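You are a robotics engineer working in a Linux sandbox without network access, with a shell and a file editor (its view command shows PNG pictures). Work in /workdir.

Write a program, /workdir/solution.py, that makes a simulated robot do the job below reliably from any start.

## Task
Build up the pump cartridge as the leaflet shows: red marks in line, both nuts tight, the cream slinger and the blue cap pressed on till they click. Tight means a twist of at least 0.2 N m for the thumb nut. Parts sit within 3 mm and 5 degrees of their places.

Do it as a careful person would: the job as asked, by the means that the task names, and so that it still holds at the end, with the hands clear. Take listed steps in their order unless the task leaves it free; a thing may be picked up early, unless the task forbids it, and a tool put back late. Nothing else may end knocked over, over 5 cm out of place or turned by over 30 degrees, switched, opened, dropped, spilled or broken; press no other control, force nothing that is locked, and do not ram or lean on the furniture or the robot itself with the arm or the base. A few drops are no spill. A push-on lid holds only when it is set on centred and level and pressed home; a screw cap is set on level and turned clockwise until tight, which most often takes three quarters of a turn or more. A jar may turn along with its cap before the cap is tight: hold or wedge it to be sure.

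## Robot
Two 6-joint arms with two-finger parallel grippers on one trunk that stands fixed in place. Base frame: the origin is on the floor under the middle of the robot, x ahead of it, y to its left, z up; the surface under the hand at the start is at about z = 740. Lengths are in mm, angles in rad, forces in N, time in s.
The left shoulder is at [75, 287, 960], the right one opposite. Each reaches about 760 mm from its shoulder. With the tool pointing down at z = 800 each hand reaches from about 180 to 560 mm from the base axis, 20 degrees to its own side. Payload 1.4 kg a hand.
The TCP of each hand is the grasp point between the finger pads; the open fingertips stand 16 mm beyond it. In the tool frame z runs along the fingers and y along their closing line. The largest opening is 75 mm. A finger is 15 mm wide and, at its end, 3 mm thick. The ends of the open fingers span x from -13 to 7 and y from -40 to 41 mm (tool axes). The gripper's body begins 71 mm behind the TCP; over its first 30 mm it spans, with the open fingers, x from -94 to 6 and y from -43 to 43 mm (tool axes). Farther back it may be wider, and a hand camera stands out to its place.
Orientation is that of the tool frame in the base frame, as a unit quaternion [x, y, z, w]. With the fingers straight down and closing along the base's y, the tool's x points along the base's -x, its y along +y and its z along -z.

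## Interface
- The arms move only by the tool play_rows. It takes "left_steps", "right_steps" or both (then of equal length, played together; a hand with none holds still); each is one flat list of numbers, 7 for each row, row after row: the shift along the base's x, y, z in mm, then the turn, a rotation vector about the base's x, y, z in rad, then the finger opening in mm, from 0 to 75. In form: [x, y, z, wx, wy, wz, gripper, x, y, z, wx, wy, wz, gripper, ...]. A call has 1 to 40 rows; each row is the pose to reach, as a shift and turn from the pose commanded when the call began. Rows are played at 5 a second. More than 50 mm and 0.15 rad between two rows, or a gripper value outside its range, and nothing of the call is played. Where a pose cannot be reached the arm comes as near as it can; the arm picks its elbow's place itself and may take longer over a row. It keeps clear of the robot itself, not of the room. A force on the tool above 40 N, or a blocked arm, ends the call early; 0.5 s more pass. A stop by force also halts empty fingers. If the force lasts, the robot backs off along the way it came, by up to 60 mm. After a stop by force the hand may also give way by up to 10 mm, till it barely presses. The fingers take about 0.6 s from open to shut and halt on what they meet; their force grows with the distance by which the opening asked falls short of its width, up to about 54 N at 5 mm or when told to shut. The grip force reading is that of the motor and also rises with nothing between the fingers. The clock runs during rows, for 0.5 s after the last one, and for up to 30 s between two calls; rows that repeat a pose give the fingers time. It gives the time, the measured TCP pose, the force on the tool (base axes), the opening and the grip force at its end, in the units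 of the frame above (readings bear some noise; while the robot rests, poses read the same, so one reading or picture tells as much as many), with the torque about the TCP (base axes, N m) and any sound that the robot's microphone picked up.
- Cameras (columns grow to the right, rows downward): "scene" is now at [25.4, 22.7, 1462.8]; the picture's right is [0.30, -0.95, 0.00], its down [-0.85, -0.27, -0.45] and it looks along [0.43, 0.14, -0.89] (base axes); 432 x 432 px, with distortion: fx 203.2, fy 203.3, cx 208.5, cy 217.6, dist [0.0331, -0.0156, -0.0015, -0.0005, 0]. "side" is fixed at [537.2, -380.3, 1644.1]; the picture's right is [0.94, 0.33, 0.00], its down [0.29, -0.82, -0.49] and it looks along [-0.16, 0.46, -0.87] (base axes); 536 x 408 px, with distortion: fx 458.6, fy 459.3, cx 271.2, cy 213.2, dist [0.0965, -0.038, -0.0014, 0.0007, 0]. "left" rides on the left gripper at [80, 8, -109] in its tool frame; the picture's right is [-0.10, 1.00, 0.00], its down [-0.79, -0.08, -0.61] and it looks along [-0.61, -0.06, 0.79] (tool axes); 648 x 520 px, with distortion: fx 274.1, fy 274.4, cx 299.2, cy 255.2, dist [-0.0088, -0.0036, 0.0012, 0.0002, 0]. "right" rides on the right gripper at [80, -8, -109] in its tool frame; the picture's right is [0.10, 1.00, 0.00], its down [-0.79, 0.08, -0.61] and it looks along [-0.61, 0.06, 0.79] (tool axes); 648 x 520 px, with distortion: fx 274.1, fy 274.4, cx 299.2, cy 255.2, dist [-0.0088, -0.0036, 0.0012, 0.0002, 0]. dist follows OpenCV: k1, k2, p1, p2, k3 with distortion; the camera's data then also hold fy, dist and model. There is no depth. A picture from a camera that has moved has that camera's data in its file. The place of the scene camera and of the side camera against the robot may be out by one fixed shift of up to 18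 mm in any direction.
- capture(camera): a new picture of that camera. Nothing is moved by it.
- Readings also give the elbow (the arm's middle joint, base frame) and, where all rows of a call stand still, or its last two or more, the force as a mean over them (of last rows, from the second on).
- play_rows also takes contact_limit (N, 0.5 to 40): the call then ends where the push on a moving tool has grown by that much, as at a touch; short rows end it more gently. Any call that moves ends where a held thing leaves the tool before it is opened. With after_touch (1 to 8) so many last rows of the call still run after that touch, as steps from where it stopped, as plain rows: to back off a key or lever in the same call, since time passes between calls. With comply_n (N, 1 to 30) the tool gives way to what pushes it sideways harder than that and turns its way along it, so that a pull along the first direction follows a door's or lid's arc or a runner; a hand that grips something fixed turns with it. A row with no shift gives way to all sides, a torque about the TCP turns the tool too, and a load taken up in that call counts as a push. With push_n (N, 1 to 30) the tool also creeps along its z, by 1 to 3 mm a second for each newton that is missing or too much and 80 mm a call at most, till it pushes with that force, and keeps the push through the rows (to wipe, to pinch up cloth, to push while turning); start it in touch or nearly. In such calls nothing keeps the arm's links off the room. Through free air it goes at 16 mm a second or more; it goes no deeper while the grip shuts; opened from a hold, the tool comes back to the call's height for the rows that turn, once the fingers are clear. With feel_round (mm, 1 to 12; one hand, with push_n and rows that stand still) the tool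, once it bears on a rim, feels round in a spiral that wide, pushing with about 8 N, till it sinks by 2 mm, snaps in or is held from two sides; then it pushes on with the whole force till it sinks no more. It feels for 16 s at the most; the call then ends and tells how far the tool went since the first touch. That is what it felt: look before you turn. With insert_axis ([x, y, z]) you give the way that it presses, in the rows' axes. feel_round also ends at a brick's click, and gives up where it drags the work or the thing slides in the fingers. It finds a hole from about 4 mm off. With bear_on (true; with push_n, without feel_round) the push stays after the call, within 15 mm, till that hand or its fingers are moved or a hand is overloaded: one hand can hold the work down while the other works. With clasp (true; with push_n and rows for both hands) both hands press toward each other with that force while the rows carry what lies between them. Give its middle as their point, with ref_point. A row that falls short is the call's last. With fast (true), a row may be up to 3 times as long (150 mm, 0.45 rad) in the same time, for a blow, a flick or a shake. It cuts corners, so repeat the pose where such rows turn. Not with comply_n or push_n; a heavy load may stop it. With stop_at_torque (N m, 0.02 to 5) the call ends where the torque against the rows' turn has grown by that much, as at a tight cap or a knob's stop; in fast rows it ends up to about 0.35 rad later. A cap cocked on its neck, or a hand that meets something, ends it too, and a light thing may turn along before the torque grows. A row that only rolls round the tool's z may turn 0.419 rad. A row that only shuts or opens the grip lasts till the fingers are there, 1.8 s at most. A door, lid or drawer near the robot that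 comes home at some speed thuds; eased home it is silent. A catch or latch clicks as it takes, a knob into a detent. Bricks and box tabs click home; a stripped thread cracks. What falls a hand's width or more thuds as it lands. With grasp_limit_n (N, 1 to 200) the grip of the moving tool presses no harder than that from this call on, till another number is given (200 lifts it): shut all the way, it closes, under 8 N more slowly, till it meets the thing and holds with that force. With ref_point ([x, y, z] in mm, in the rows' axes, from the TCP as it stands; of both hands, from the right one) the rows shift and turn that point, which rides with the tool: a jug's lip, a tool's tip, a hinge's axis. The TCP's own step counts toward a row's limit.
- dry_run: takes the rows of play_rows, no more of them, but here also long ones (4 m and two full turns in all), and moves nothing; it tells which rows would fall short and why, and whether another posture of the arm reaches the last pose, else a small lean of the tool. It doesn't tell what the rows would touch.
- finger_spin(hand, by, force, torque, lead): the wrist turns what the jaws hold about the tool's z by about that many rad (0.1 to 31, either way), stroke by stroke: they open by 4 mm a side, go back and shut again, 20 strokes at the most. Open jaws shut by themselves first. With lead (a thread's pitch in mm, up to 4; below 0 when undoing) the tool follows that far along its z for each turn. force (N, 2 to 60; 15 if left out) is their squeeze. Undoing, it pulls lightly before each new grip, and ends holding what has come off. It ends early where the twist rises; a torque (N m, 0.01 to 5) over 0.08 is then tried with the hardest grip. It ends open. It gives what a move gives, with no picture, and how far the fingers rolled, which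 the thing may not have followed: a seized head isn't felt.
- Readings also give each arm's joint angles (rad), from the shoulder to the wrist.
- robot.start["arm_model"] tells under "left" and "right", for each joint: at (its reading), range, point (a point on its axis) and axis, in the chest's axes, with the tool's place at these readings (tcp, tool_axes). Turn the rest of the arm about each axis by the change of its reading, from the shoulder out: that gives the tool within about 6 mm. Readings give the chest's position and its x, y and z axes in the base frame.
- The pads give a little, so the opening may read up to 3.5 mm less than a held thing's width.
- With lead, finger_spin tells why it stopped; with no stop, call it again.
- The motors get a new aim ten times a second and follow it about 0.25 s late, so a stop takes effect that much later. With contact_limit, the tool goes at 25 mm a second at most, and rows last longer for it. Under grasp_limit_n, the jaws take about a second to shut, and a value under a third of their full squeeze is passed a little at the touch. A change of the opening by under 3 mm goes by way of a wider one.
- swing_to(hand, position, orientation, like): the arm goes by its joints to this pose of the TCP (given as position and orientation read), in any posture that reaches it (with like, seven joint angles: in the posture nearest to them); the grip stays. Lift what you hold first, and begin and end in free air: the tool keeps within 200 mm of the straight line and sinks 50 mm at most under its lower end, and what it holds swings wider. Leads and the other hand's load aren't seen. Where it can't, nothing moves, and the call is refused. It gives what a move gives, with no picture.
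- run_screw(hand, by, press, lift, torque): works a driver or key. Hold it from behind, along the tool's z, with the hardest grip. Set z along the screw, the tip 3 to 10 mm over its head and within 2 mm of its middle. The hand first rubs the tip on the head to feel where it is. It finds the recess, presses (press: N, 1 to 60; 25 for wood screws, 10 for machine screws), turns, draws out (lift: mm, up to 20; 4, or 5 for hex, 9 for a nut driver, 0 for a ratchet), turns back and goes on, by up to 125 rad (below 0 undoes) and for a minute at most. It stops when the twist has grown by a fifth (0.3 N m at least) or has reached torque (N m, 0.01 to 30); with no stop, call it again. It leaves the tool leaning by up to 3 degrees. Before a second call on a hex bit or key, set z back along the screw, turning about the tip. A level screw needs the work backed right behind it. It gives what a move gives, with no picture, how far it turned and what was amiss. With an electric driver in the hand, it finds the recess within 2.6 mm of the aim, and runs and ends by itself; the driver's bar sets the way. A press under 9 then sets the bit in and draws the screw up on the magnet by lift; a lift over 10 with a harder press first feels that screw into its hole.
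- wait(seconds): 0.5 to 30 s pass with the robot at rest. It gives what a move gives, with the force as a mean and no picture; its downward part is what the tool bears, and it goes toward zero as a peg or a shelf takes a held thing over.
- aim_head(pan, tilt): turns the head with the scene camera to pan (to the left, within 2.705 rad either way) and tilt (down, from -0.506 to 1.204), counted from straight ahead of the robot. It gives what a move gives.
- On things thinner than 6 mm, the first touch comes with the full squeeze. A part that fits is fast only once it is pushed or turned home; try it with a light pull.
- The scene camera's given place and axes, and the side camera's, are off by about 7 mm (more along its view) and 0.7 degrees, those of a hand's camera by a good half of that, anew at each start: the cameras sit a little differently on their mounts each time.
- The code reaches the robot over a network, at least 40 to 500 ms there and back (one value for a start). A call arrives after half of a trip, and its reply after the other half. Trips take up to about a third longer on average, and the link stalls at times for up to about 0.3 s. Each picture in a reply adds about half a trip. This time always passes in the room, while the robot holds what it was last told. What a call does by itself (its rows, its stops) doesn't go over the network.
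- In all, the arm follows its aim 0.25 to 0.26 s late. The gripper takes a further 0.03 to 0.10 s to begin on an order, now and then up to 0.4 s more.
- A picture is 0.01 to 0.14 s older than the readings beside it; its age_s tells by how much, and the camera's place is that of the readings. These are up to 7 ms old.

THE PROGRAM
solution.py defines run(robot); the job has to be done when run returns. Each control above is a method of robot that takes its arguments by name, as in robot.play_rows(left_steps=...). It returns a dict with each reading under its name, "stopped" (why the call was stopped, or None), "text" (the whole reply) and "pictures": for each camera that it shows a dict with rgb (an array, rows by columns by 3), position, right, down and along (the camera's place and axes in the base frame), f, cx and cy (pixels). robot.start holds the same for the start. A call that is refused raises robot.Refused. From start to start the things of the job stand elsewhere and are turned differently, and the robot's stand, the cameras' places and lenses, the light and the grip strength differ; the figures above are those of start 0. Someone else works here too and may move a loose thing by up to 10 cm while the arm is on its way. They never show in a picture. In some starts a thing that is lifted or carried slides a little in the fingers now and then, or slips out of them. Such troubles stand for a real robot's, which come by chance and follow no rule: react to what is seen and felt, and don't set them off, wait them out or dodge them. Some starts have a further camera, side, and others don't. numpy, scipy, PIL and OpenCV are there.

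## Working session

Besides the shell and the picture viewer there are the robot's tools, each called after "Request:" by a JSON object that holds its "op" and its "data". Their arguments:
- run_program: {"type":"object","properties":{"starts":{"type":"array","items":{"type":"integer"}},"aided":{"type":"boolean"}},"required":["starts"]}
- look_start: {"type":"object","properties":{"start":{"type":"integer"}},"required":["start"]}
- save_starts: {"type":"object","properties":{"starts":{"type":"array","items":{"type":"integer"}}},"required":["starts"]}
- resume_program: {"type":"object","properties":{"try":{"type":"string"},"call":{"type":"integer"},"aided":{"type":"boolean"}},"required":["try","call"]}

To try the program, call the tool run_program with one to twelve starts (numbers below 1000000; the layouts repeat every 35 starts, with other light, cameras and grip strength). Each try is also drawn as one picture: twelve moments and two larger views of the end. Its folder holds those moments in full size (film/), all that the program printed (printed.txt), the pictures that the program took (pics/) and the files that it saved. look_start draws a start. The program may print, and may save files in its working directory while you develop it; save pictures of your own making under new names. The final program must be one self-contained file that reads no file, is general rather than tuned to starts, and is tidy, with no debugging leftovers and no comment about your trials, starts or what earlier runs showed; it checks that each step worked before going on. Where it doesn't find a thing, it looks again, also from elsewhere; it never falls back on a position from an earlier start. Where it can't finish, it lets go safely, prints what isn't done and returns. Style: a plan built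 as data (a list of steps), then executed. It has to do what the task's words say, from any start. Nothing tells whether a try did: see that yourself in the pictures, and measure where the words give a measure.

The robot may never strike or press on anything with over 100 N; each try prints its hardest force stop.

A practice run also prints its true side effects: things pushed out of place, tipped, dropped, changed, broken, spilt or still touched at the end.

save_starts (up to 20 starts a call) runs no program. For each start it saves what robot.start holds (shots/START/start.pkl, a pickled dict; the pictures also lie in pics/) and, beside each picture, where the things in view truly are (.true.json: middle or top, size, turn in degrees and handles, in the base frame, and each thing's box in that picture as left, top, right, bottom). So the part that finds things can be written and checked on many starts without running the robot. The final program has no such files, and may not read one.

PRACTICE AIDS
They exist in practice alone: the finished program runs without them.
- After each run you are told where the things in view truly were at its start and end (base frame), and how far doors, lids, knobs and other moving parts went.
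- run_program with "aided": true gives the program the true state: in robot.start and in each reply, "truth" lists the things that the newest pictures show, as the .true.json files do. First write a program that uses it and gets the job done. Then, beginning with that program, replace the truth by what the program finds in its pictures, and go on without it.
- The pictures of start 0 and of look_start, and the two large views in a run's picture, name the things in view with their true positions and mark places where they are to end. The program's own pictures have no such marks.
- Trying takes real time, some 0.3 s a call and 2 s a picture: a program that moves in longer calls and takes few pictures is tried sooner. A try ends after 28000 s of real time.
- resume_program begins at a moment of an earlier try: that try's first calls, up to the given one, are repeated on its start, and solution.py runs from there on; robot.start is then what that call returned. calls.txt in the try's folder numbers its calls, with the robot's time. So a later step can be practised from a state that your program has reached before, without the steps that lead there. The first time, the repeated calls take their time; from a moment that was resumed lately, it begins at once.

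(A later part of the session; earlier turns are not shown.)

```bash
cd /workdir; ls; wc -l src/*.py dev/*.py; cat src/a_geometry.py
```

```text
dev
pics
runs
shots
solution.py
src
start0
v
  232 src/a_geometry.py
  109 src/b_robot.py
   93 src/c_parts.py
  171 src/d_vision.py
  209 src/e_world.py
  177 src/f_find.py
   59 dev/core.py
   85 dev/lib0.py
  107 dev/lib1.py
   15 dev/mont.py
   13 dev/t1.py
    9 dev/t10.py
   32 dev/t11.py
   32 dev/t12.py
   24 dev/t13.py
   45 dev/t14.py
   11 dev/t2.py
   52 dev/t3.py
   16 dev/t4.py
   21 dev/t5.py
   23 dev/t6.py
   33 dev/t7.py
   19 dev/t8.py
    9 dev/t9.py
   97 dev/vis0.py
 1693 total
from dataclasses import dataclass, field
from functools import cached_property, lru_cache
from itertools import product

import cv2
import numpy as np
from scipy.spatial.distance import cdist
from scipy.spatial.transform import Rotation

# ---------------------------------------------------------------- geometry

DEG = np.pi / 180
X, Y, Z = np.eye(3)
norm = np.linalg.norm


def rot(vector):
    return Rotation.from_rotvec(vector).as_matrix()


def rotvec(R):
    return Rotation.from_matrix(R).as_rotvec()


def pose(p=(0, 0, 0), R=np.eye(3)):
    """A 4 x 4 pose, or a stack of them."""
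    T = np.zeros(np.broadcast_shapes(np.shape(p)[:-1], np.shape(R)[:-2]) + (4, 4))
    T[..., :3, :3], T[..., :3, 3], T[..., 3, 3] = R, p, 1
    return T


def turn(axis, angle):
    """The turn by an angle (or by each of many) about a unit axis."""
    K, angle = skew(axis), np.asarray(angle)[..., None, None]
    return pose(R=np.eye(3) + np.sin(angle) * K + (1 - np.cos(angle)) * (K @ K))


def flat(x, y, z, yaw=0.0):
    return pose((x, y, z)) @ turn(Z, yaw)


def inv(T):
    R = np.swapaxes(T[..., :3, :3], -1, -2)
    return pose(-(R @ T[..., :3, 3:])[..., 0], R)


def apply(T, points):
    shift = T[:3, 3] if T.ndim == 2 else T[..., None, :3, 3]
    return np.asarray(points) @ np.swapaxes(T[..., :3, :3], -1, -2) + shift


def twist(d):
    """The small motion with shift d[:3] and turn d[3:]."""
    return pose(d[:3], rot(d[3:]))


def untwist(T):
    return np.r_[T[:3, 3], rotvec(T[:3, :3])]


def skew(v):
    return np.array([[0, -v[2], v[1]], [v[2], 0, -v[0]], [-v[1], v[0], 0]])


def adjoint(T):
    """Carries a small motion from the frame T into the frame that T is given in."""
    A = np.zeros((6, 6))
    A[:3, :3] = A[3:, 3:] = T[:3, :3]
    A[:3, 3:] = skew(T[:3, 3]) @ T[:3, :3]
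    return A


def shifted(T, shift):
    return pose(shift) @ T


def raised(T, height):
    return shifted(T, Z * height)


def yaw_of(T):
    return np.arctan2(T[1, 0] - T[0, 1], T[0, 0] + T[1, 1])


def tilt_of(T):
    return np.arccos(np.clip(T[..., 2, 2], -1, 1))


def wrap(angle, period=2 * np.pi):
    return (angle + period / 2) % period - period / 2


def unit(v):
    return v / np.maximum(norm(v, axis=-1, keepdims=True), 1e-9)


def circle(diameter, x=0.0, y=0.0):
    a = np.linspace(0, 2 * np.pi, 32 if diameter > 15 else 20, endpoint=False)
    return np.c_[x + diameter / 2 * np.cos(a), y + diameter / 2 * np.sin(a)]


def oblong(length, width, radius=0.0, x=0.0, y=0.0):
    arc = np.linspace(0, np.pi / 2, 10) if radius else [0]
    return np.array([[x + sx * (length / 2 - radius) + radius * np.cos(a + k * np.pi / 2),
                      y + sy * (width / 2 - radius) + radius * np.sin(a + k * np.pi / 2)]
                     for k, (sx, sy) in enumerate([(1, 1), (-1, 1), (-1, -1), (1, -1)]) for a in arc])


def angles(count):
    return np.arange(count) * 2 * np.pi / count


def scatter(shift, angle):
    """The covariance of a pose that is off by about so many mm and degrees (one number, or one an axis)."""
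    return np.diag(np.r_[np.ones(3) * shift, np.ones(3) * angle * DEG] ** 2)


def rim(outline, z, step):
    """Points along a closed outline, each with the piece of the outline it stands for and the side it is on."""
    sides = np.roll(outline, -1, 0) - outline
    ends = np.r_[0, np.cumsum(norm(sides, axis=1))]
    count = max(int(ends[-1] / step), 16)
    s = (np.arange(count) + 0.5) * ends[-1] / count
    side = np.searchsorted(ends, s) - 1
    way = unit(sides)[side]
    xy = outline[side] + way * (s - ends[side])[:, None]
    return np.c_[xy, np.full(count, z), way * ends[-1] / count, np.zeros(count)], side


FOOT, TOP, SIDE, HOLE = range(4)


class Solid:
    """A convex outline drawn up from z0 to z1, where it may have become another one (top).

    Bores (diameter, x, y) go right through; pits and sockets are outlines sunk into its top and its foot.
    Its edges may appear up to about `soft` mm from where they are drawn.
    """

    def __init__(self, outline, z0, z1, top=None, bores=(), pits=(), sockets=(), soft=0.15):
        top = outline if top is None else top
        self.z0, self.z1, self.bores, self.soft = z0, z1, bores, soft
        self.low, self.high = (np.c_[xy, np.full(len(xy), z)] for xy, z in ((outline, z0), (top, z1)))
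        self.corners = np.r_[self.low, self.high]
        self.centre = (self.corners.min(0) + self.corners.max(0)) / 2
        self.radius = norm(self.corners - self.centre, axis=1).max()
        self.step = 0.7 + self.radius / 30
        normals = unit(np.cross(np.roll(self.low, -1, 0) - self.low, self.high - self.low))
        self.planes = np.r_[normals, [-Z, Z]]
        self.limits = np.r_[(normals * self.low).sum(1), -z0, z1]
        self._list_edges((outline, top), (sockets, pits))

    def _list_edges(self, outlines, hollows):
        """Each edge point goes with the two faces that meet there."""
        n, edges, faces = len(self.low), [], []

        def add(points, kind, one, other):
            edges.append(np.c_[points, np.full(len(points), kind)])
            faces.append(np.c_[np.broadcast_to(one, len(points)), np.broadcast_to(other, len(points))])

        for kind, z in ((FOOT, self.z0), (TOP, self.z1)):
            way = np.repeat([1, 1 if kind == TOP else -1], 3)
            points, side = rim(outlines[kind], z, self.step)
            add(points * way, kind, n + kind, side)
            for hole in [circle(*bore) for bore in self.bores] + list(hollows[kind]):
                add(rim(hole, z, self.step)[0] * way, HOLE, n + kind, n + kind)
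        count = int(np.ceil((self.z1 - self.z0) / self.step))
        for k, (low, high) in enumerate(zip(self.low, self.high)):
            piece = (high - low) / count
            add(np.c_[low + np.outer(np.arange(count) + 0.5, piece), np.tile(piece, (count, 1))], SIDE, k, (k - 1) % n)
        self.all_edges, self.faces = np.vstack(edges), np.vstack(faces).T
        bend = (self.planes[self.faces[0]] * self.planes[self.faces[1]]).sum(1)
        self.sharp = (bend < 0.8) | (self.all_edges[:, 6] == HOLE)

    def edges(self, eye):
        """The edges that face the eye, as rows of point, piece and kind."""
        one, other = (self.planes @ eye > self.limits)[self.faces]
        keep = (one != other) | (one & self.sharp)
        edges = self.all_edges[keep]
        edges[(edges[:, 6] == SIDE) & ~one[keep], 3:6] *= -1
        return edges

    def hides(self, points, eye, grow):
        """Which of the points have this solid, grown by so much, between them and the eye."""
        rays = points - eye
        rate = rays @ self.planes.T
        t = (self.limits + grow - self.planes @ eye) / np.where(rate == 0, 1e-9, rate)
        enter = np.where(rate < 0, t, 0).max(1)
        leave = np.where(rate >= 0, t, 1).min(1, initial=1)
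        hidden = enter < leave
        for diameter, x, y in self.bores:
            ends = eye[:2] - (x, y) + np.stack([enter, leave])[..., None] * rays[:, :2]
            hidden &= norm(ends, axis=2).max(0) > diameter / 2 - grow
        return hidden

    def distance(self, points):
        """How far points lie outside the solid (below zero: inside)."""
        out = points @ self.planes.T - self.limits
        side, end = out[:, :-2].max(1), out[:, -2:].max(1)
        for diameter, x, y in self.bores:
            side = np.maximum(side, diameter / 2 - np.hypot(points[:, 0] - x, points[:, 1] - y))
        return np.where((side > 0) & (end > 0), np.hypot(side, end), np.maximum(side, end))


class Shape:
    """Several solids in one frame."""

    def __init__(self, *solids):
        self.solids = solids
        self.corners = np.vstack([solid.corners for solid in solids])
        self.centre = (self.corners.min(0) + self.corners.max(0)) / 2
        self.radius = norm(self.corners - self.centre, axis=1).max()
        self.soft = np.outer([solid.soft for solid in solids], [3, 1, 1, 1]).ravel()

    def edges(self, eye):
        """The edges seen from the eye, as rows of point, piece and group (four kinds a solid)."""
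        edges = np.vstack([solid.edges(eye) + np.r_[np.zeros(6), 4 * k] for k, solid in enumerate(self.solids)])
        if len(self.solids) > 1:
            edges = edges[~self.hides(edges[:, :3], eye, -0.05)]
        return edges

    def hides(self, points, eye, grow):
        return np.any([solid.hides(points, eye, grow) for solid in self.solids], axis=0)

    def distance(self, points, most):
        """How far each point is from the shape, counted up to `most`."""
        found = np.full(points.shape[:-1], float(most))
        for solid in self.solids:
            near = np.all(np.abs(points - solid.centre) < np.ptp(solid.corners, axis=0) / 2 + most, axis=-1)
            if near.any():
                found[near] = np.minimum(found[near], solid.distance(points[near]))
        return found
```

```bash
cd /workdir; cat src/b_robot.py src/c_parts.py
```

```text
# ---------------------------------------------------------------- the robot's build

TABLE = 740.0
TIP = 16.0
WIDEST = 75.0
CAMERA = np.array([80.0, 7.8, -109.0])
MID_POSTURE = np.array([0.4, 0.5, 1.5, 0.9, 1.57, 0.0])

# Cuts through a finger: z, its back and front along x, its inside and outside along y from the half opening.
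FINGER = [(TIP, -5.4, 7, -0.1, 2.85), (-10.8, -28.5, 7, 0.6, 7.65), (-35, -50.2, 7, 2.25, 17.5), (-54, -90, 7, 4, 25),
          (-66, -94, 7, 4, 25)]
GRIPPER_BODY = [Solid(oblong(102, 86, x=-43), -101, -64), Solid(circle(62, x=-44), -190, -101)]
BASE_PLATE = Shape(Solid(oblong(330, 880), 790, 858))


def finger(side, opening):
    """The solids of one finger, from its tip up."""
    cuts = [(z, oblong(front - back, outside - inside, 0, (front + back) / 2, side * (opening + inside + outside) / 2))
            for z, back, front, inside, outside in FINGER]
    return [Solid(low, z0, z1, top=high, soft=0.05) for (z1, high), (z0, low) in zip(cuts, cuts[1:])]


@lru_cache(64)
def gripper(opening):
    return Shape(*finger(1, opening), *finger(-1, opening), *GRIPPER_BODY)


class Fingertips(Shape):
    """The fingers' ends as the hand's own camera sees them: dark shapes with nothing but an outline."""

    def __init__(self, opening):
        super().__init__(*finger(1, opening)[:2], *finger(-1, opening)[:2])
        for solid in self.solids:
            solid.sharp[:] = False

    def edges(self, eye):
        edges = super().edges(eye)
        return edges[(edges[:, 6] % 4 == SIDE) | (edges[:, 2] == TIP)]


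class Chain:
    """The joints of one arm as it is built. Every method takes one posture or pose, or a stack of them."""

    RANGE = np.array([[-2.583, 3.019], [-1.536, 2.059], [0.035, 3.054], [-1.536, 1.536], [0.035, 3.107],
                      [-2.059, 2.059]])

    def __init__(self, side):
        self.side = side
        self.points = np.array([[x, side * 300, z] for x, z in
                                ((60, 919), (80, 960), (80, 1224), (20, 1469), (20, 1543), (20, 1543))], float)
        self.axes = np.array([-side * Z, Y, Y, Y, -side * X, Y])
        self.tool = pose((64, side * 133.7, 1543)) @ turn(X, side * np.pi / 2)
        along = unit(np.array([-0.6094, -side * 0.0597, 0.7906]))
        right = unit(np.cross(along, Z))
        self.mount = pose(CAMERA * (1, side, 1), np.c_[right, np.cross(along, right), along])

    def frames(self, q):
        """The tool's pose, and a point on each joint's axis with that axis."""
        T, points, axes = pose(np.zeros(np.shape(q)[:-1] + (3,))), [], []
        for k, (point, axis) in enumerate(zip(self.points, self.axes)):
            points.append(T[..., :3, :3] @ point + T[..., :3, 3])
            axes.append(T[..., :3, :3] @ axis)
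            joint = turn(axis, q[..., k])
            joint[..., :3, 3] = point - joint[..., :3, :3] @ point
            T = T @ joint
        return T @ self.tool, np.stack(points, -2), np.stack(axes, -2)

    def forward(self, q):
        return self.frames(q)[0]

    def inverse(self, T):
        """The posture for a pose of the tool; not a number where the arm is too short."""
        s, x, z = self.side, T[..., :3, 0], T[..., :3, 2]
        wrist = T[..., :3, 3] - 166.3 * z - 44 * x - (60, s * 300, 960)
        out = unit(wrist * (1, 1, 0))
        across = np.cross(Z, out)
        pitch = np.arctan2((z * out).sum(-1), z[..., 2]) % (2 * np.pi)
        u, v = (wrist * out).sum(-1) - 20 - 74 * np.sin(pitch), wrist[..., 2] - 74 * np.cos(pitch)
        upper, fore = 264, np.hypot(60, 245)
        cos = (u * u + v * v - upper ** 2 - fore ** 2) / (2 * upper * fore)
        bend = np.arccos(np.where(np.abs(cos) < 0.99, cos, np.nan))
        shoulder = np.arctan2(u, v) - np.arctan2(fore * np.sin(bend), upper + fore * cos)
        elbow = bend + np.arctan2(60, 245)
        level = out * np.cos(pitch)[..., None] - Z * np.sin(pitch)[..., None]
        return np.stack([-s * np.arctan2(out[..., 1], out[..., 0]), shoulder, elbow, pitch - shoulder - elbow,
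                         np.arccos(np.clip(-s * (z * across).sum(-1), -1, 1)),
                         np.arctan2(-s * (np.cross(level, x) * z).sum(-1), (level * x).sum(-1))], -1)

    def room(self, q):
        """How far a posture is from the nearest end of a joint's travel, or from a straight elbow or wrist."""
        ends = np.minimum(q - self.RANGE[:, 0], self.RANGE[:, 1] - q).min(-1)
        return np.nan_to_num(np.minimum.reduce([ends, q[..., 2] - 0.38, 1.35 - np.abs(q[..., 4] - np.pi / 2)]), nan=-1)

    def jacobian(self, q):
        """How the tool shifts and turns, in the base's axes, with each joint."""
        T, points, axes = self.frames(q)
        return np.swapaxes(np.concatenate([np.cross(axes, T[..., None, :3, 3] - points), axes], -1), -1, -2)

    def weight(self, q, load):
        """The torque (N m) that the arm's own weight and a load (kg) put on each joint."""
        T, points, axes = self.frames(q)
        p = np.moveaxis(points, -2, 0)
        masses = [(1, 1.47, (p[1] + p[2]) / 2), (2, 0.98, (p[2] + p[3]) / 2), (3, 0.47, 0.2 * p[3] + 0.8 * p[4]),
                  (5, 1.1, p[4] + T[..., :3, :3] @ (6, 0, 67)), (5, load, T[..., :3, :] @ (0, 0, TIP, 1))]
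        lever = sum(mass * (centre[..., None, :] - points) * (np.arange(6) <= joint)[:, None]
                    for joint, mass, centre in masses)
        return (lever[..., 0] * axes[..., 1] - lever[..., 1] * axes[..., 0]) * 9.81e-3


# ---------------------------------------------------------------- the parts

# Colours, as middle and spread of (log red/green, log green/blue, log brightness) against the wood round about.
WOOD = (0, 0, 0), (0.1, 0.12, 0.5)
STEEL = (-0.18, -0.33, 0), (0.07, 0.09, 2)
WHITE = (-0.18, -0.3, 0), (0.12, 0.15, 5)
NAVY = (-0.37, -0.5, -0.2), (0.08, 0.09, 0.8)
BLACK = (-0.12, -0.25, -1.3), (0.09, 0.15, 0.5)
BROWN = (0.3, 0.12, -0.9), (0.1, 0.17, 0.6)
BRASS = (0.07, 0.6, 0), (0.13, 0.22, 1.2)
CREAM = (-0.15, -0.15, 0.5), (0.05, 0.07, 0.35)
BLUE = (-0.55, -0.82, -0.2), (0.17, 0.17, 1)
RED = (0.65, 0, -0.4), (0.15, 0.12, 0.8)


@dataclass(eq=False)
class Kind:
    """A sort of thing. Its frame lies in the middle of its foot; red marks face -y."""

    name: str
    colour: tuple
    shape: Shape
    alike: int = 1  # how many turns about z look the same (ROUND: all)
    reversible: bool = False
    mass: float = 0.0
    pinches: list = field(default_factory=list)  # middle, closing direction and width of each way to grip it

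    @cached_property
    def size(self):
        return np.ptp(self.shape.corners, axis=0)


ROUND = 24
STUDS = (40.5, -40.5)
STUD_TOP = 107.5
PIN_HOLES = [(27.5, 17), (-27.5, 17)]
SLOT = oblong(9.4, 15.4)


def plate(name, height, mass, *bores):
    shape = Shape(Solid(oblong(104, 60, 21), 0, height, bores=[*bores, *[(7.8, x, 0) for x in STUDS]], soft=0.1))
    return Kind(name, STEEL, shape, mass=mass)


def rotor_body(z0, z1, sockets=()):
    """A disc with two slots along x: two halves and the web between them."""
    arc = np.linspace(0, 1, 17) * (np.pi - 0.25) + 0.125
    half = 21 * np.c_[np.cos(arc), np.sin(arc)]
    return Solid(half, z0, z1), Solid(-half, z0, z1), Solid(oblong(15.2, 5.6), z0 - 0.1, z1 + 0.1, sockets=sockets)


STAND = Kind("stand", NAVY, Shape(
    Solid(oblong(149.4, 109.4), 0, 12, soft=0.5),
    Solid(oblong(104, 60, 21), 12, 32, pits=[SLOT, *[circle(7.1, *hole) for hole in PIN_HOLES]]),
    *[Solid(circle(5.8, x), 32, STUD_TOP, soft=0.3) for x in STUDS]))
LEAFLET = Kind("leaflet", WHITE, Shape(Solid(oblong(170, 420), 0, 262, top=oblong(4, 420, x=68), soft=2)))
PLATE_TRAY = Kind("plate tray", WOOD, Shape(Solid(oblong(280, 260), 0, 15, soft=0.5,
                                                  pits=[oblong(15.4, 9.4, 0, 96, -68)])))
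PARTS_TRAY = Kind("parts tray", WOOD, Shape(Solid(oblong(280, 240), 0, 15, soft=0.5, pits=[
    oblong(5.4, 14.7, 0, -105, -25), oblong(5.4, 14.7, 0, -105, -80),
    circle(18.6, 30, 70), circle(7, 100, 75), circle(7, 100, 5)])))

THICK_RING = plate("thick stator ring", 22, 0.3, (48, 0, 2), *[(7.6, *hole) for hole in PIN_HOLES])
MIDDLE_PLATE = plate("middle plate", 10, 0.2, (19.3, 0, 0))
THIN_RING = plate("thin stator ring", 16, 0.22, (48, 0, 2))
COVER = plate("end cover", 12, 0.22, (18.5, 0, 0), (7, 0, 20), (7, 0, -20))
TALL_ROTOR = Kind("tall rotor", STEEL, Shape(
    *rotor_body(10.5, 32), Solid(oblong(8, 13.6), 32, 52, soft=0.3), Solid(oblong(8, 13.6), 0, 10.5, soft=0.3)),
    alike=2, mass=0.1)
SHORT_ROTOR = Kind("short rotor", STEEL, Shape(*rotor_body(0, 15.5, [SLOT]), Solid(circle(12), 15.5, 44, soft=0.3)),
                   alike=2, mass=0.08)
LONG_VANE = Kind("long vane", BLACK, Shape(Solid(oblong(13, 4), 0, 21)), 2, True)
SHORT_VANE = Kind("short vane", BROWN, Shape(Solid(oblong(13, 4), 0, 15)), 2, True)
PIN = Kind("dowel pin", STEEL, Shape(Solid(circle(6), 0, 26, soft=0.3)), ROUND, True)
WASHER = Kind("washer", STEEL, Shape(Solid(circle(18), 0, 4, bores=[(7.6, 0, 0)])), ROUND, True)
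NUT = Kind("thumb nut", BRASS, Shape(Solid(circle(15), 0, 5, bores=[(6.6, 0, 0)], soft=0.3),
                                     Solid(circle(26), 5, 18, bores=[(6.6, 0, 0)], soft=0.3)), ROUND)
BUSH = Kind("bearing bush", BRASS, Shape(Solid(circle(17), 0, 9, bores=[(13.4, 0, 0)]),
                                         Solid(circle(24), 9, 17, bores=[(13.4, 0, 0)])), ROUND)
SLINGER = Kind("slinger", CREAM, Shape(Solid(circle(24), 0, 12, sockets=[circle(13)], soft=0.3)), ROUND)
CAP = Kind("blue cap", BLUE, Shape(Solid(circle(6), 0, 9), Solid(circle(14), 9, 25)), ROUND)
VALVE = Kind("red valve", RED, Shape(Solid(circle(6), 0, 8), Solid(circle(14), 8, 18),
                                     Solid(circle(14), 18, 20, top=circle(10))), ROUND)

PLATES = [THICK_RING, MIDDLE_PLATE, THIN_RING, COVER]
ROTORS = [TALL_ROTOR, SHORT_ROTOR]

# The holders that the parts tray has for some of the parts, in the tray's frame.
NESTS = {LONG_VANE: [flat(-105, y, 9, np.pi / 2) for y in (85, 30)],
         PIN: [flat(-40, y, 6) for y in (85, 30)],
         WASHER: [flat(-40, y, 22) for y in (-25, -80)]}
```

```bash
cd /workdir; cat src/d_vision.py src/e_world.py
```

```text
# ---------------------------------------------------------------- fitting shapes to pictures

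LINEAR_LIGHT = ((np.arange(256) / 128) ** 2.2).astype(np.float32)


def sample(image, pixels, interpolation=cv2.INTER_LINEAR):
    return cv2.remap(image, pixels.astype(np.float32), None, interpolation, borderMode=cv2.BORDER_REPLICATE)


class Picture:
    """A picture of a hand's camera. Its pose T and the grippers in it are filled in by the world model."""

    def __init__(self, data):
        self.rgb = np.ascontiguousarray(data["rgb"], np.uint8)
        self.size = np.array(self.rgb.shape[1::-1])
        self.focal = np.array([data["f"], data.get("fy", data["f"])])
        self.middle = np.array([data["cx"], data["cy"]])
        self.distortion = data.get("dist", np.zeros(5))
        self.T, self.grippers = pose(), []

    def project(self, points):
        """The pixels of points given in the camera's frame."""
        k1, k2, p1, p2, _ = self.distortion
        x, y = np.moveaxis(np.clip(points[..., :2] / np.maximum(points[..., 2:], 1), -2, 2), -1, 0)
        r2 = x * x + y * y
        scale = 1 + k1 * r2 + k2 * r2 * r2 + 2 * p1 * y + 2 * p2 * x
        return np.stack([x * scale + p2 * r2, y * scale + p1 * r2], -1) * self.focal + self.middle

    def pixels(self, points):
        return self.project(apply(inv(self.T), points))

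    def shows(self, pixels, border=3):
        return np.all((pixels > border) & (pixels < self.size - 1 - border), axis=-1)

    def distance(self, point):
        return norm(self.T[:3, 3] - point)

    def cover(self, bodies, corner=(0, 0), size=None):
        """A mask of the pixels that the bodies (pairs of shape and pose) take up."""
        mask = np.zeros((self.size if size is None else size)[::-1], np.uint8)
        for shape, T in bodies:
            for solid in shape.solids:
                outline = np.round((self.pixels(apply(T, solid.corners)) - corner) * 8).astype(np.int32)
                cv2.fillConvexPoly(mask, cv2.convexHull(outline), 1, shift=3)
        return mask


class View:
    """The piece of a picture round one place, with the bodies that may stand in the way of it."""

    def __init__(self, picture, centre, radius, bodies=()):
        self.picture, self.camera, self.eye = picture, inv(picture.T), picture.T[:3, 3]
        ball = picture.pixels(centre + 1.1 * radius * unit(np.array(list(product((-1, 0, 1), repeat=3)))))
        self.corner = np.clip(ball.min(0) - 6, 0, picture.size - 12).astype(int)
        self.size = np.clip(ball.max(0) + 6, self.corner + 12, picture.size).astype(int) - self.corner
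        self.window = np.s_[self.corner[1]:self.corner[1] + self.size[1], self.corner[0]:self.corner[0] + self.size[0]]
        self.light = cv2.GaussianBlur(LINEAR_LIGHT[picture.rgb[self.window]], (0, 0), 0.6)
        self.grain = {}
        self.screens = []
        way, depth = unit(centre - self.eye), picture.distance(centre)
        for shape, T, grow in [(*body, 1.0) for body in picture.grippers] + [(*body, -0.2) for body in bodies]:
            for solid in shape.solids:
                offset = apply(T, solid.centre) - self.eye
                if norm(np.cross(offset, way)) < solid.radius + radius and offset @ way < depth + solid.radius + radius:
                    self.screens.append((solid, inv(T), grow))

    def direction(self, blur):
        """For each pixel, how clearly an edge runs through it and which way (as a doubled angle)."""
        if blur not in self.grain:
            image = cv2.GaussianBlur(self.picture.rgb[self.window].astype(np.float32), (0, 0), blur)
            gradient = (cv2.Sobel(image, -1, 1, 0) + 1j * cv2.Sobel(image, -1, 0, 1)) / 8
            self.grain[blur] = (gradient ** 2).sum(2) / ((np.abs(gradient) ** 2).sum(2) + 16 / blur)
        return self.grain[blur]

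    def outline(self, shape, T):
        """The shape's visible edge points: pixel, normal, length in pixels, group, and motion with the pose."""
        C = self.camera @ T
        edges = shape.edges(inv(C)[:3, 3])
        edges = edges[self.picture.shows(self.picture.project(apply(C, edges[:, :3])))]
        for solid, frame, grow in self.screens:
            edges = edges[~solid.hides(apply(frame @ T, edges[:, :3]), apply(frame, self.eye), grow)]
        points = apply(C, edges[:, :3])
        pixels = self.picture.project(points)
        piece = self.picture.project(points + edges[:, 3:6] @ C[:3, :3].T) - pixels
        normal = unit(np.c_[-piece[:, 1], piece[:, 0]])
        slope = np.c_[normal * self.picture.focal, -(normal * (pixels - self.picture.middle)).sum(1)]
        slope = slope / np.maximum(points[:, 2:], 1) @ C[:3, :3]
        return (pixels - self.corner, normal, norm(piece, axis=1), edges[:, 6].astype(int),
                np.c_[slope, np.cross(edges[:, :3], slope)])

    def slide(self, shape, T, reach):
        """The shift in pixels (up to reach) at which the outline lies best on edges, and the length that does."""
        pixels, normal, length, _, _ = self.outline(shape, T)
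        if len(pixels) == 0:
            return np.zeros(2), 0.0, 0.0
        stride, skip = 1 + int(reach / 12), 1 + len(pixels) // 150
        steps = np.arange(-int(reach / stride), int(reach / stride) + 1) * stride
        shifts = np.array([shift for shift in product(steps, steps) if np.hypot(*shift) <= reach + 0.5])
        at = np.clip(np.round(pixels[::skip]).astype(int) + shifts[:, None], 0, self.size - 1)
        wanted = (length * (normal @ (1, -1j)) ** 2)[::skip] * skip
        agreed = (self.direction(0.6 + 0.5 * stride)[at[..., 1], at[..., 0]] * wanted).real.sum(1)
        return shifts[agreed.argmax()], agreed.max(), length.sum()

    def steps(self, pixels, normal, reach):
        """Where the picture changes most steeply along each normal, and how clearly that is an edge (0 to 1)."""
        s = np.arange(-reach - 1, reach + 1.01, 0.5)
        line = pixels[:, None] + normal[:, None] * s[:, None]
        aside = 0.6 * np.c_[normal[:, 1], -normal[:, 0]][:, None]
        one, other = (sample(self.light, line + sign * aside, cv2.INTER_CUBIC) for sign in (1, -1))
        profile = (one + other) / 2
        slope = norm(profile[:, 2:] - profile[:, :-2], axis=2)
        before, here, after = slope[:, :-2], slope[:, 1:-1], slope[:, 2:]
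        peak = (here >= before) & (here > after)
        place = s[2:-2] + 0.25 * peak * (before - after) / np.minimum(before - 2 * here + after, -1e-9)
        across = np.maximum(here ** 2 - ((one - other)[:, 2:-2] ** 2).sum(2), 0)
        across *= peak * 58 ** 2 / np.maximum(profile[:, 2:-2].mean(2), 0.01) ** 1.1
        return place, across / (across + 50) * (across > 5)


@dataclass
class Fit:
    T: np.ndarray
    information: np.ndarray
    matched: float
    seen: float

    @property
    def quality(self):
        return self.matched / max(self.seen, 1)


def align(shape, start, prior, views, reach, play=0.1, T=None):
    """Fit a shape's edges to the views, from about `reach` pixels off. Each view may be out by `play` pixels."""
    T = start if T is None else T
    first = 6 + 2 * len(views)
    stiffness = np.diag(np.r_[np.zeros(6), np.full(2 * len(views), play ** -2), shape.soft ** -2])
    stiffness[:6, :6] = np.linalg.inv(prior)
    d = np.zeros(len(stiffness))
    for reach in [r for r in (12, 8, 5, 3) if r < 1.5 * reach] + [2, 2]:
        rows = []
        for k, view in enumerate(views):
            pixels, normal, length, group, motion = view.outline(shape, T)
            if len(pixels):
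                J = np.zeros((len(pixels), len(d)))
                J[:, :6], J[:, 6 + 2 * k:8 + 2 * k] = motion, normal
                J[np.arange(len(J)), first + group] = norm(motion[:, :3], axis=1)
                rows.append((J, length, *view.steps(pixels, normal, reach)))
        if not rows:
            return Fit(start, np.zeros((6, 6)), 0, 0)
        J, length, place, strength = map(np.concatenate, zip(*rows))
        d[:6] = 0
        pull = stiffness[:, :6] @ untwist(inv(start) @ T)
        for width in reach * np.array([0.6, 0.4, 0.3]):
            trust = strength / (1 + ((place - (J @ d)[:, None]) / width) ** 2) ** 2
            best = np.arange(len(J)), trust.argmax(1)
            weight = trust[best] * np.minimum(length / 3, 1) / (0.7 * width) ** 2
            H = J.T @ (J * weight[:, None])
            d = np.linalg.solve(H + stiffness, J.T @ (weight * place[best]) - pull)
        T = T @ twist(d[:6])
    information = H[:6, :6] - H[:6, 6:] @ np.linalg.solve((H + stiffness)[6:, 6:], H[6:, :6])
    return Fit(T, information, trust[best] @ length, length.sum())


def nudged(shape, T, prior, views, shifts):
    """The likeliest change of the pose that shifts the shape's middle by so many pixels in each view."""
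    steps = np.r_[np.zeros((1, 3)), np.eye(3), np.cross(np.eye(3), shape.centre)] * 0.01
    points = apply(T, shape.centre + steps)
    J = np.vstack([(pixels[1:] - pixels[0]).T * 100 for pixels in (view.picture.pixels(points) for view in views)])
    return T @ twist(prior @ J.T @ np.linalg.solve(J @ prior @ J.T + np.eye(len(J)) / 2, np.concatenate(shifts)))


# ---------------------------------------------------------------- what is known of the arms and the things

class Frame:
    """Something with a pose in a parent's frame, whose six unknowns the world model keeps track of."""

    def __init__(self, world, T, covariance, parent=None):
        self.world, self.local, self.parent = world, T, parent
        self.columns = world.enrol(self, covariance)

    @property
    def T(self):
        return self.local if self.parent is None else self.parent.T @ self.local

    def motion(self):
        """How the pose moves, in its own axes, with each unknown of the world model."""
        if self.parent is None:
            J = np.zeros((6, len(self.world.P)))
        else:
            J = adjoint(inv(self.local)) @ self.parent.motion()
        J[:, self.columns] += np.eye(6)
        return J

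    def correct(self, d):
        self.local = self.local @ twist(d)

    def loosen(self, covariance):
        self.world.P[self.columns, self.columns] += covariance

    def reset(self, local, covariance, parent=None):
        self.local, self.parent = local, parent
        self.world.P[self.columns] = self.world.P[:, self.columns] = 0
        self.loosen(covariance)

    def attach(self, parent):
        """From now on ride with another parent (None: the room)."""
        local, J, P = self.T, self.motion(), self.world.P
        if parent is not None:
            local = inv(parent.T) @ local
            J = J - adjoint(inv(local)) @ parent.motion()
        P[self.columns] = J @ P
        P[:, self.columns] = P @ J.T
        self.local, self.parent = local, parent


class Thing(Frame):
    def __init__(self, world, kind, T, covariance):
        super().__init__(world, T, covariance)
        self.kind, self.shape = kind, kind.shape

    @property
    def centre(self):
        return apply(self.T, self.shape.centre)

    @property
    def body(self):
        return self.shape, self.T


class Arm:
    """Where an arm's tool truly is, from its readings and the errors of its joints as far as they are learnt."""

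    BASE, OFFSET, GAIN, FLEX, SLACK = (slice(k, k + 6) for k in range(0, 30, 6))
    PLAY = np.array([0.12, 0.12, 0.12, 0.2, 0.2, 0.3]) * DEG

    def __init__(self, world, name):
        self.world, self.name = world, name
        self.chain = Chain(1 if name == "left" else -1)
        self.usual_weight = self.chain.weight(MID_POSTURE, 0)
        self.errors = np.zeros(30)
        self.errors[self.FLEX] = 0.006
        doubt = np.r_[np.repeat([4, 0.01], 3), np.repeat([0.02, 0.035], 3), np.repeat([0.01, 0.004], 6), self.PLAY]
        self.columns = world.enrol(self, np.diag(doubt ** 2))
        self.camera = Frame(world, self.chain.mount, scatter((3, 2, 4), 0.3), self)
        self.q, self.opening, self.held = MID_POSTURE, WIDEST, None

    @property
    def base(self):
        return pose(self.chain.points[0]) @ twist(self.errors[self.BASE]) @ pose(-self.chain.points[0])

    @property
    def T(self):
        return self.forward(self.q)

    @property
    def body(self):
        return gripper(round(self.opening, 1)), self.T

    def weight(self, q):
        return self.chain.weight(q, self.held.kind.mass if self.held else 0) - self.usual_weight

    def error(self, q):
        e = self.errors
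        return e[self.OFFSET] + e[self.GAIN] * (q - MID_POSTURE) + e[self.FLEX] * self.weight(q) + e[self.SLACK]

    def forward(self, q):
        return self.base @ self.chain.forward(q + self.error(q))

    def inverse(self, T):
        q = true = self.chain.inverse(inv(self.base) @ T)
        for _ in range(3):
            q = true - self.error(q)
        return q

    def motion(self):
        T, base = self.T, self.base
        joints = np.kron(np.eye(2), T[:3, :3].T @ base[:3, :3]) @ self.chain.jacobian(self.q + self.error(self.q))
        J = np.zeros((6, len(self.world.P)))
        J[:, self.columns] = np.hstack([adjoint(inv(T) @ base @ pose(self.chain.points[0])), joints,
                                        joints * (self.q - MID_POSTURE), joints * self.weight(self.q), joints])
        return J

    def correct(self, d):
        self.errors += d

    def slacken(self, keep):
        """Forget all but a share of what is known of the joints' play."""
        P, slack = self.world.P, np.r_[self.columns][self.SLACK]
        self.errors[self.SLACK] *= keep
        P[slack] *= keep
        P[:, slack] *= keep
        P[slack, slack] += (1 - keep ** 2) * self.PLAY ** 2

    def moved(self, q, opening):
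        if norm(q - self.q) > 0.0015:
            self.slacken(0.9 * np.exp(-norm(q - self.q) / 0.5))
        self.q, self.opening = q, opening


class World:
    """A Kalman filter over the errors of both arms and the poses of all things found."""

    def __init__(self):
        self.P, self.owners, self.things = np.zeros((0, 0)), [], []
        self.arms = self.left, self.right = Arm(self, "left"), Arm(self, "right")
        self.first_doubt = self.P.copy()

    def enrol(self, owner, covariance):
        columns = slice(len(self.P), len(self.P) + len(covariance))
        self.P = np.pad(self.P, (0, len(covariance)))
        self.P[columns, columns] = covariance
        self.owners.append(owner)
        return columns

    def add(self, kind, T, covariance):
        self.things.append(Thing(self, kind, T, covariance))
        return self.things[-1]

    def all(self, kind):
        return [thing for thing in self.things if thing.kind is kind]

    def other(self, arm):
        return self.right if arm is self.left else self.left

    def bodies(self, *without):
        return [thing.body for thing in self.things if thing not in without]

    def learn(self, J, pull, gain):
        spread = self.P @ J.T
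        self.P -= spread @ gain @ spread.T
        self.P = (self.P + self.P.T) / 2
        for owner in self.owners:
            owner.correct(spread[owner.columns] @ pull)

    def measure(self, J, surprise, noise):
        """Take in that the quantities which move as J says are larger than thought by `surprise`."""
        gain = np.linalg.inv(J @ self.P @ J.T + np.diag(np.square(noise)))
        self.learn(J, gain @ surprise, gain)

    def rest(self, thing, height):
        """Take in that a thing stands level with its foot at this height."""
        T = thing.T
        J = np.kron(np.eye(2), T[:3, :3]) @ thing.motion()
        lean = np.cross(T[:3, 2] * np.sign(T[2, 2]), Z)
        self.measure(J[2:5], np.r_[height - T[2, 3], lean[:2]], (0.15, 0.001, 0.001))

    def place(self, picture, arm):
        picture.T, picture.grippers = arm.camera.T, [arm.body, self.other(arm).body]

    def sight(self, picture, arm, frame, shape, least=0.45):
        """Find a shape where the picture should show it and, if it is there, learn from that."""
        self.place(picture, arm)
        T = frame.T
        J = frame.motion() - adjoint(inv(T) @ picture.T) @ arm.camera.motion()
        prior = J @ self.P @ J.T + scatter(0.08, 0.08)
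        doubt = np.sqrt(np.trace(prior[:3, :3]) + shape.radius ** 2 * np.trace(prior[3:, 3:]))
        view = View(picture, apply(T, shape.centre), shape.radius + 2 * doubt, self.bodies(frame))
        if frame is arm:
            view.screens = [screen for screen in view.screens if screen[2] < 0]
        motion = view.outline(shape, T)[4]
        if len(motion) < 8:
            return Fit(T, np.zeros((6, 6)), 0, 0)
        reach = 2.5 * np.sqrt(np.percentile(((motion @ prior) * motion).sum(1), 80))
        guesses = [T]
        if reach > 3:
            turns = (0,) if reach < 15 else (0, -4, 4, -8, 8)
            guesses += [nudged(shape, turned, prior, [view], [view.slide(shape, turned, min(reach, 70))[0]])
                        for turned in T @ turn(Z, np.array(turns) * DEG)]
        fit = max((align(shape, T, prior, [view], min(reach, 3 + reach / 5), T=guess) for guess in guesses),
                  key=lambda fit: fit.matched)
        d = untwist(inv(T) @ fit.T)
        pull = np.linalg.solve(prior, d)
        if d @ pull > 40:
            fit.matched = 0
        if fit.quality >= least:
            self.learn(J, pull, np.linalg.solve(np.eye(6) + fit.information @ prior, fit.information))
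            self.place(picture, arm)
        return fit
```

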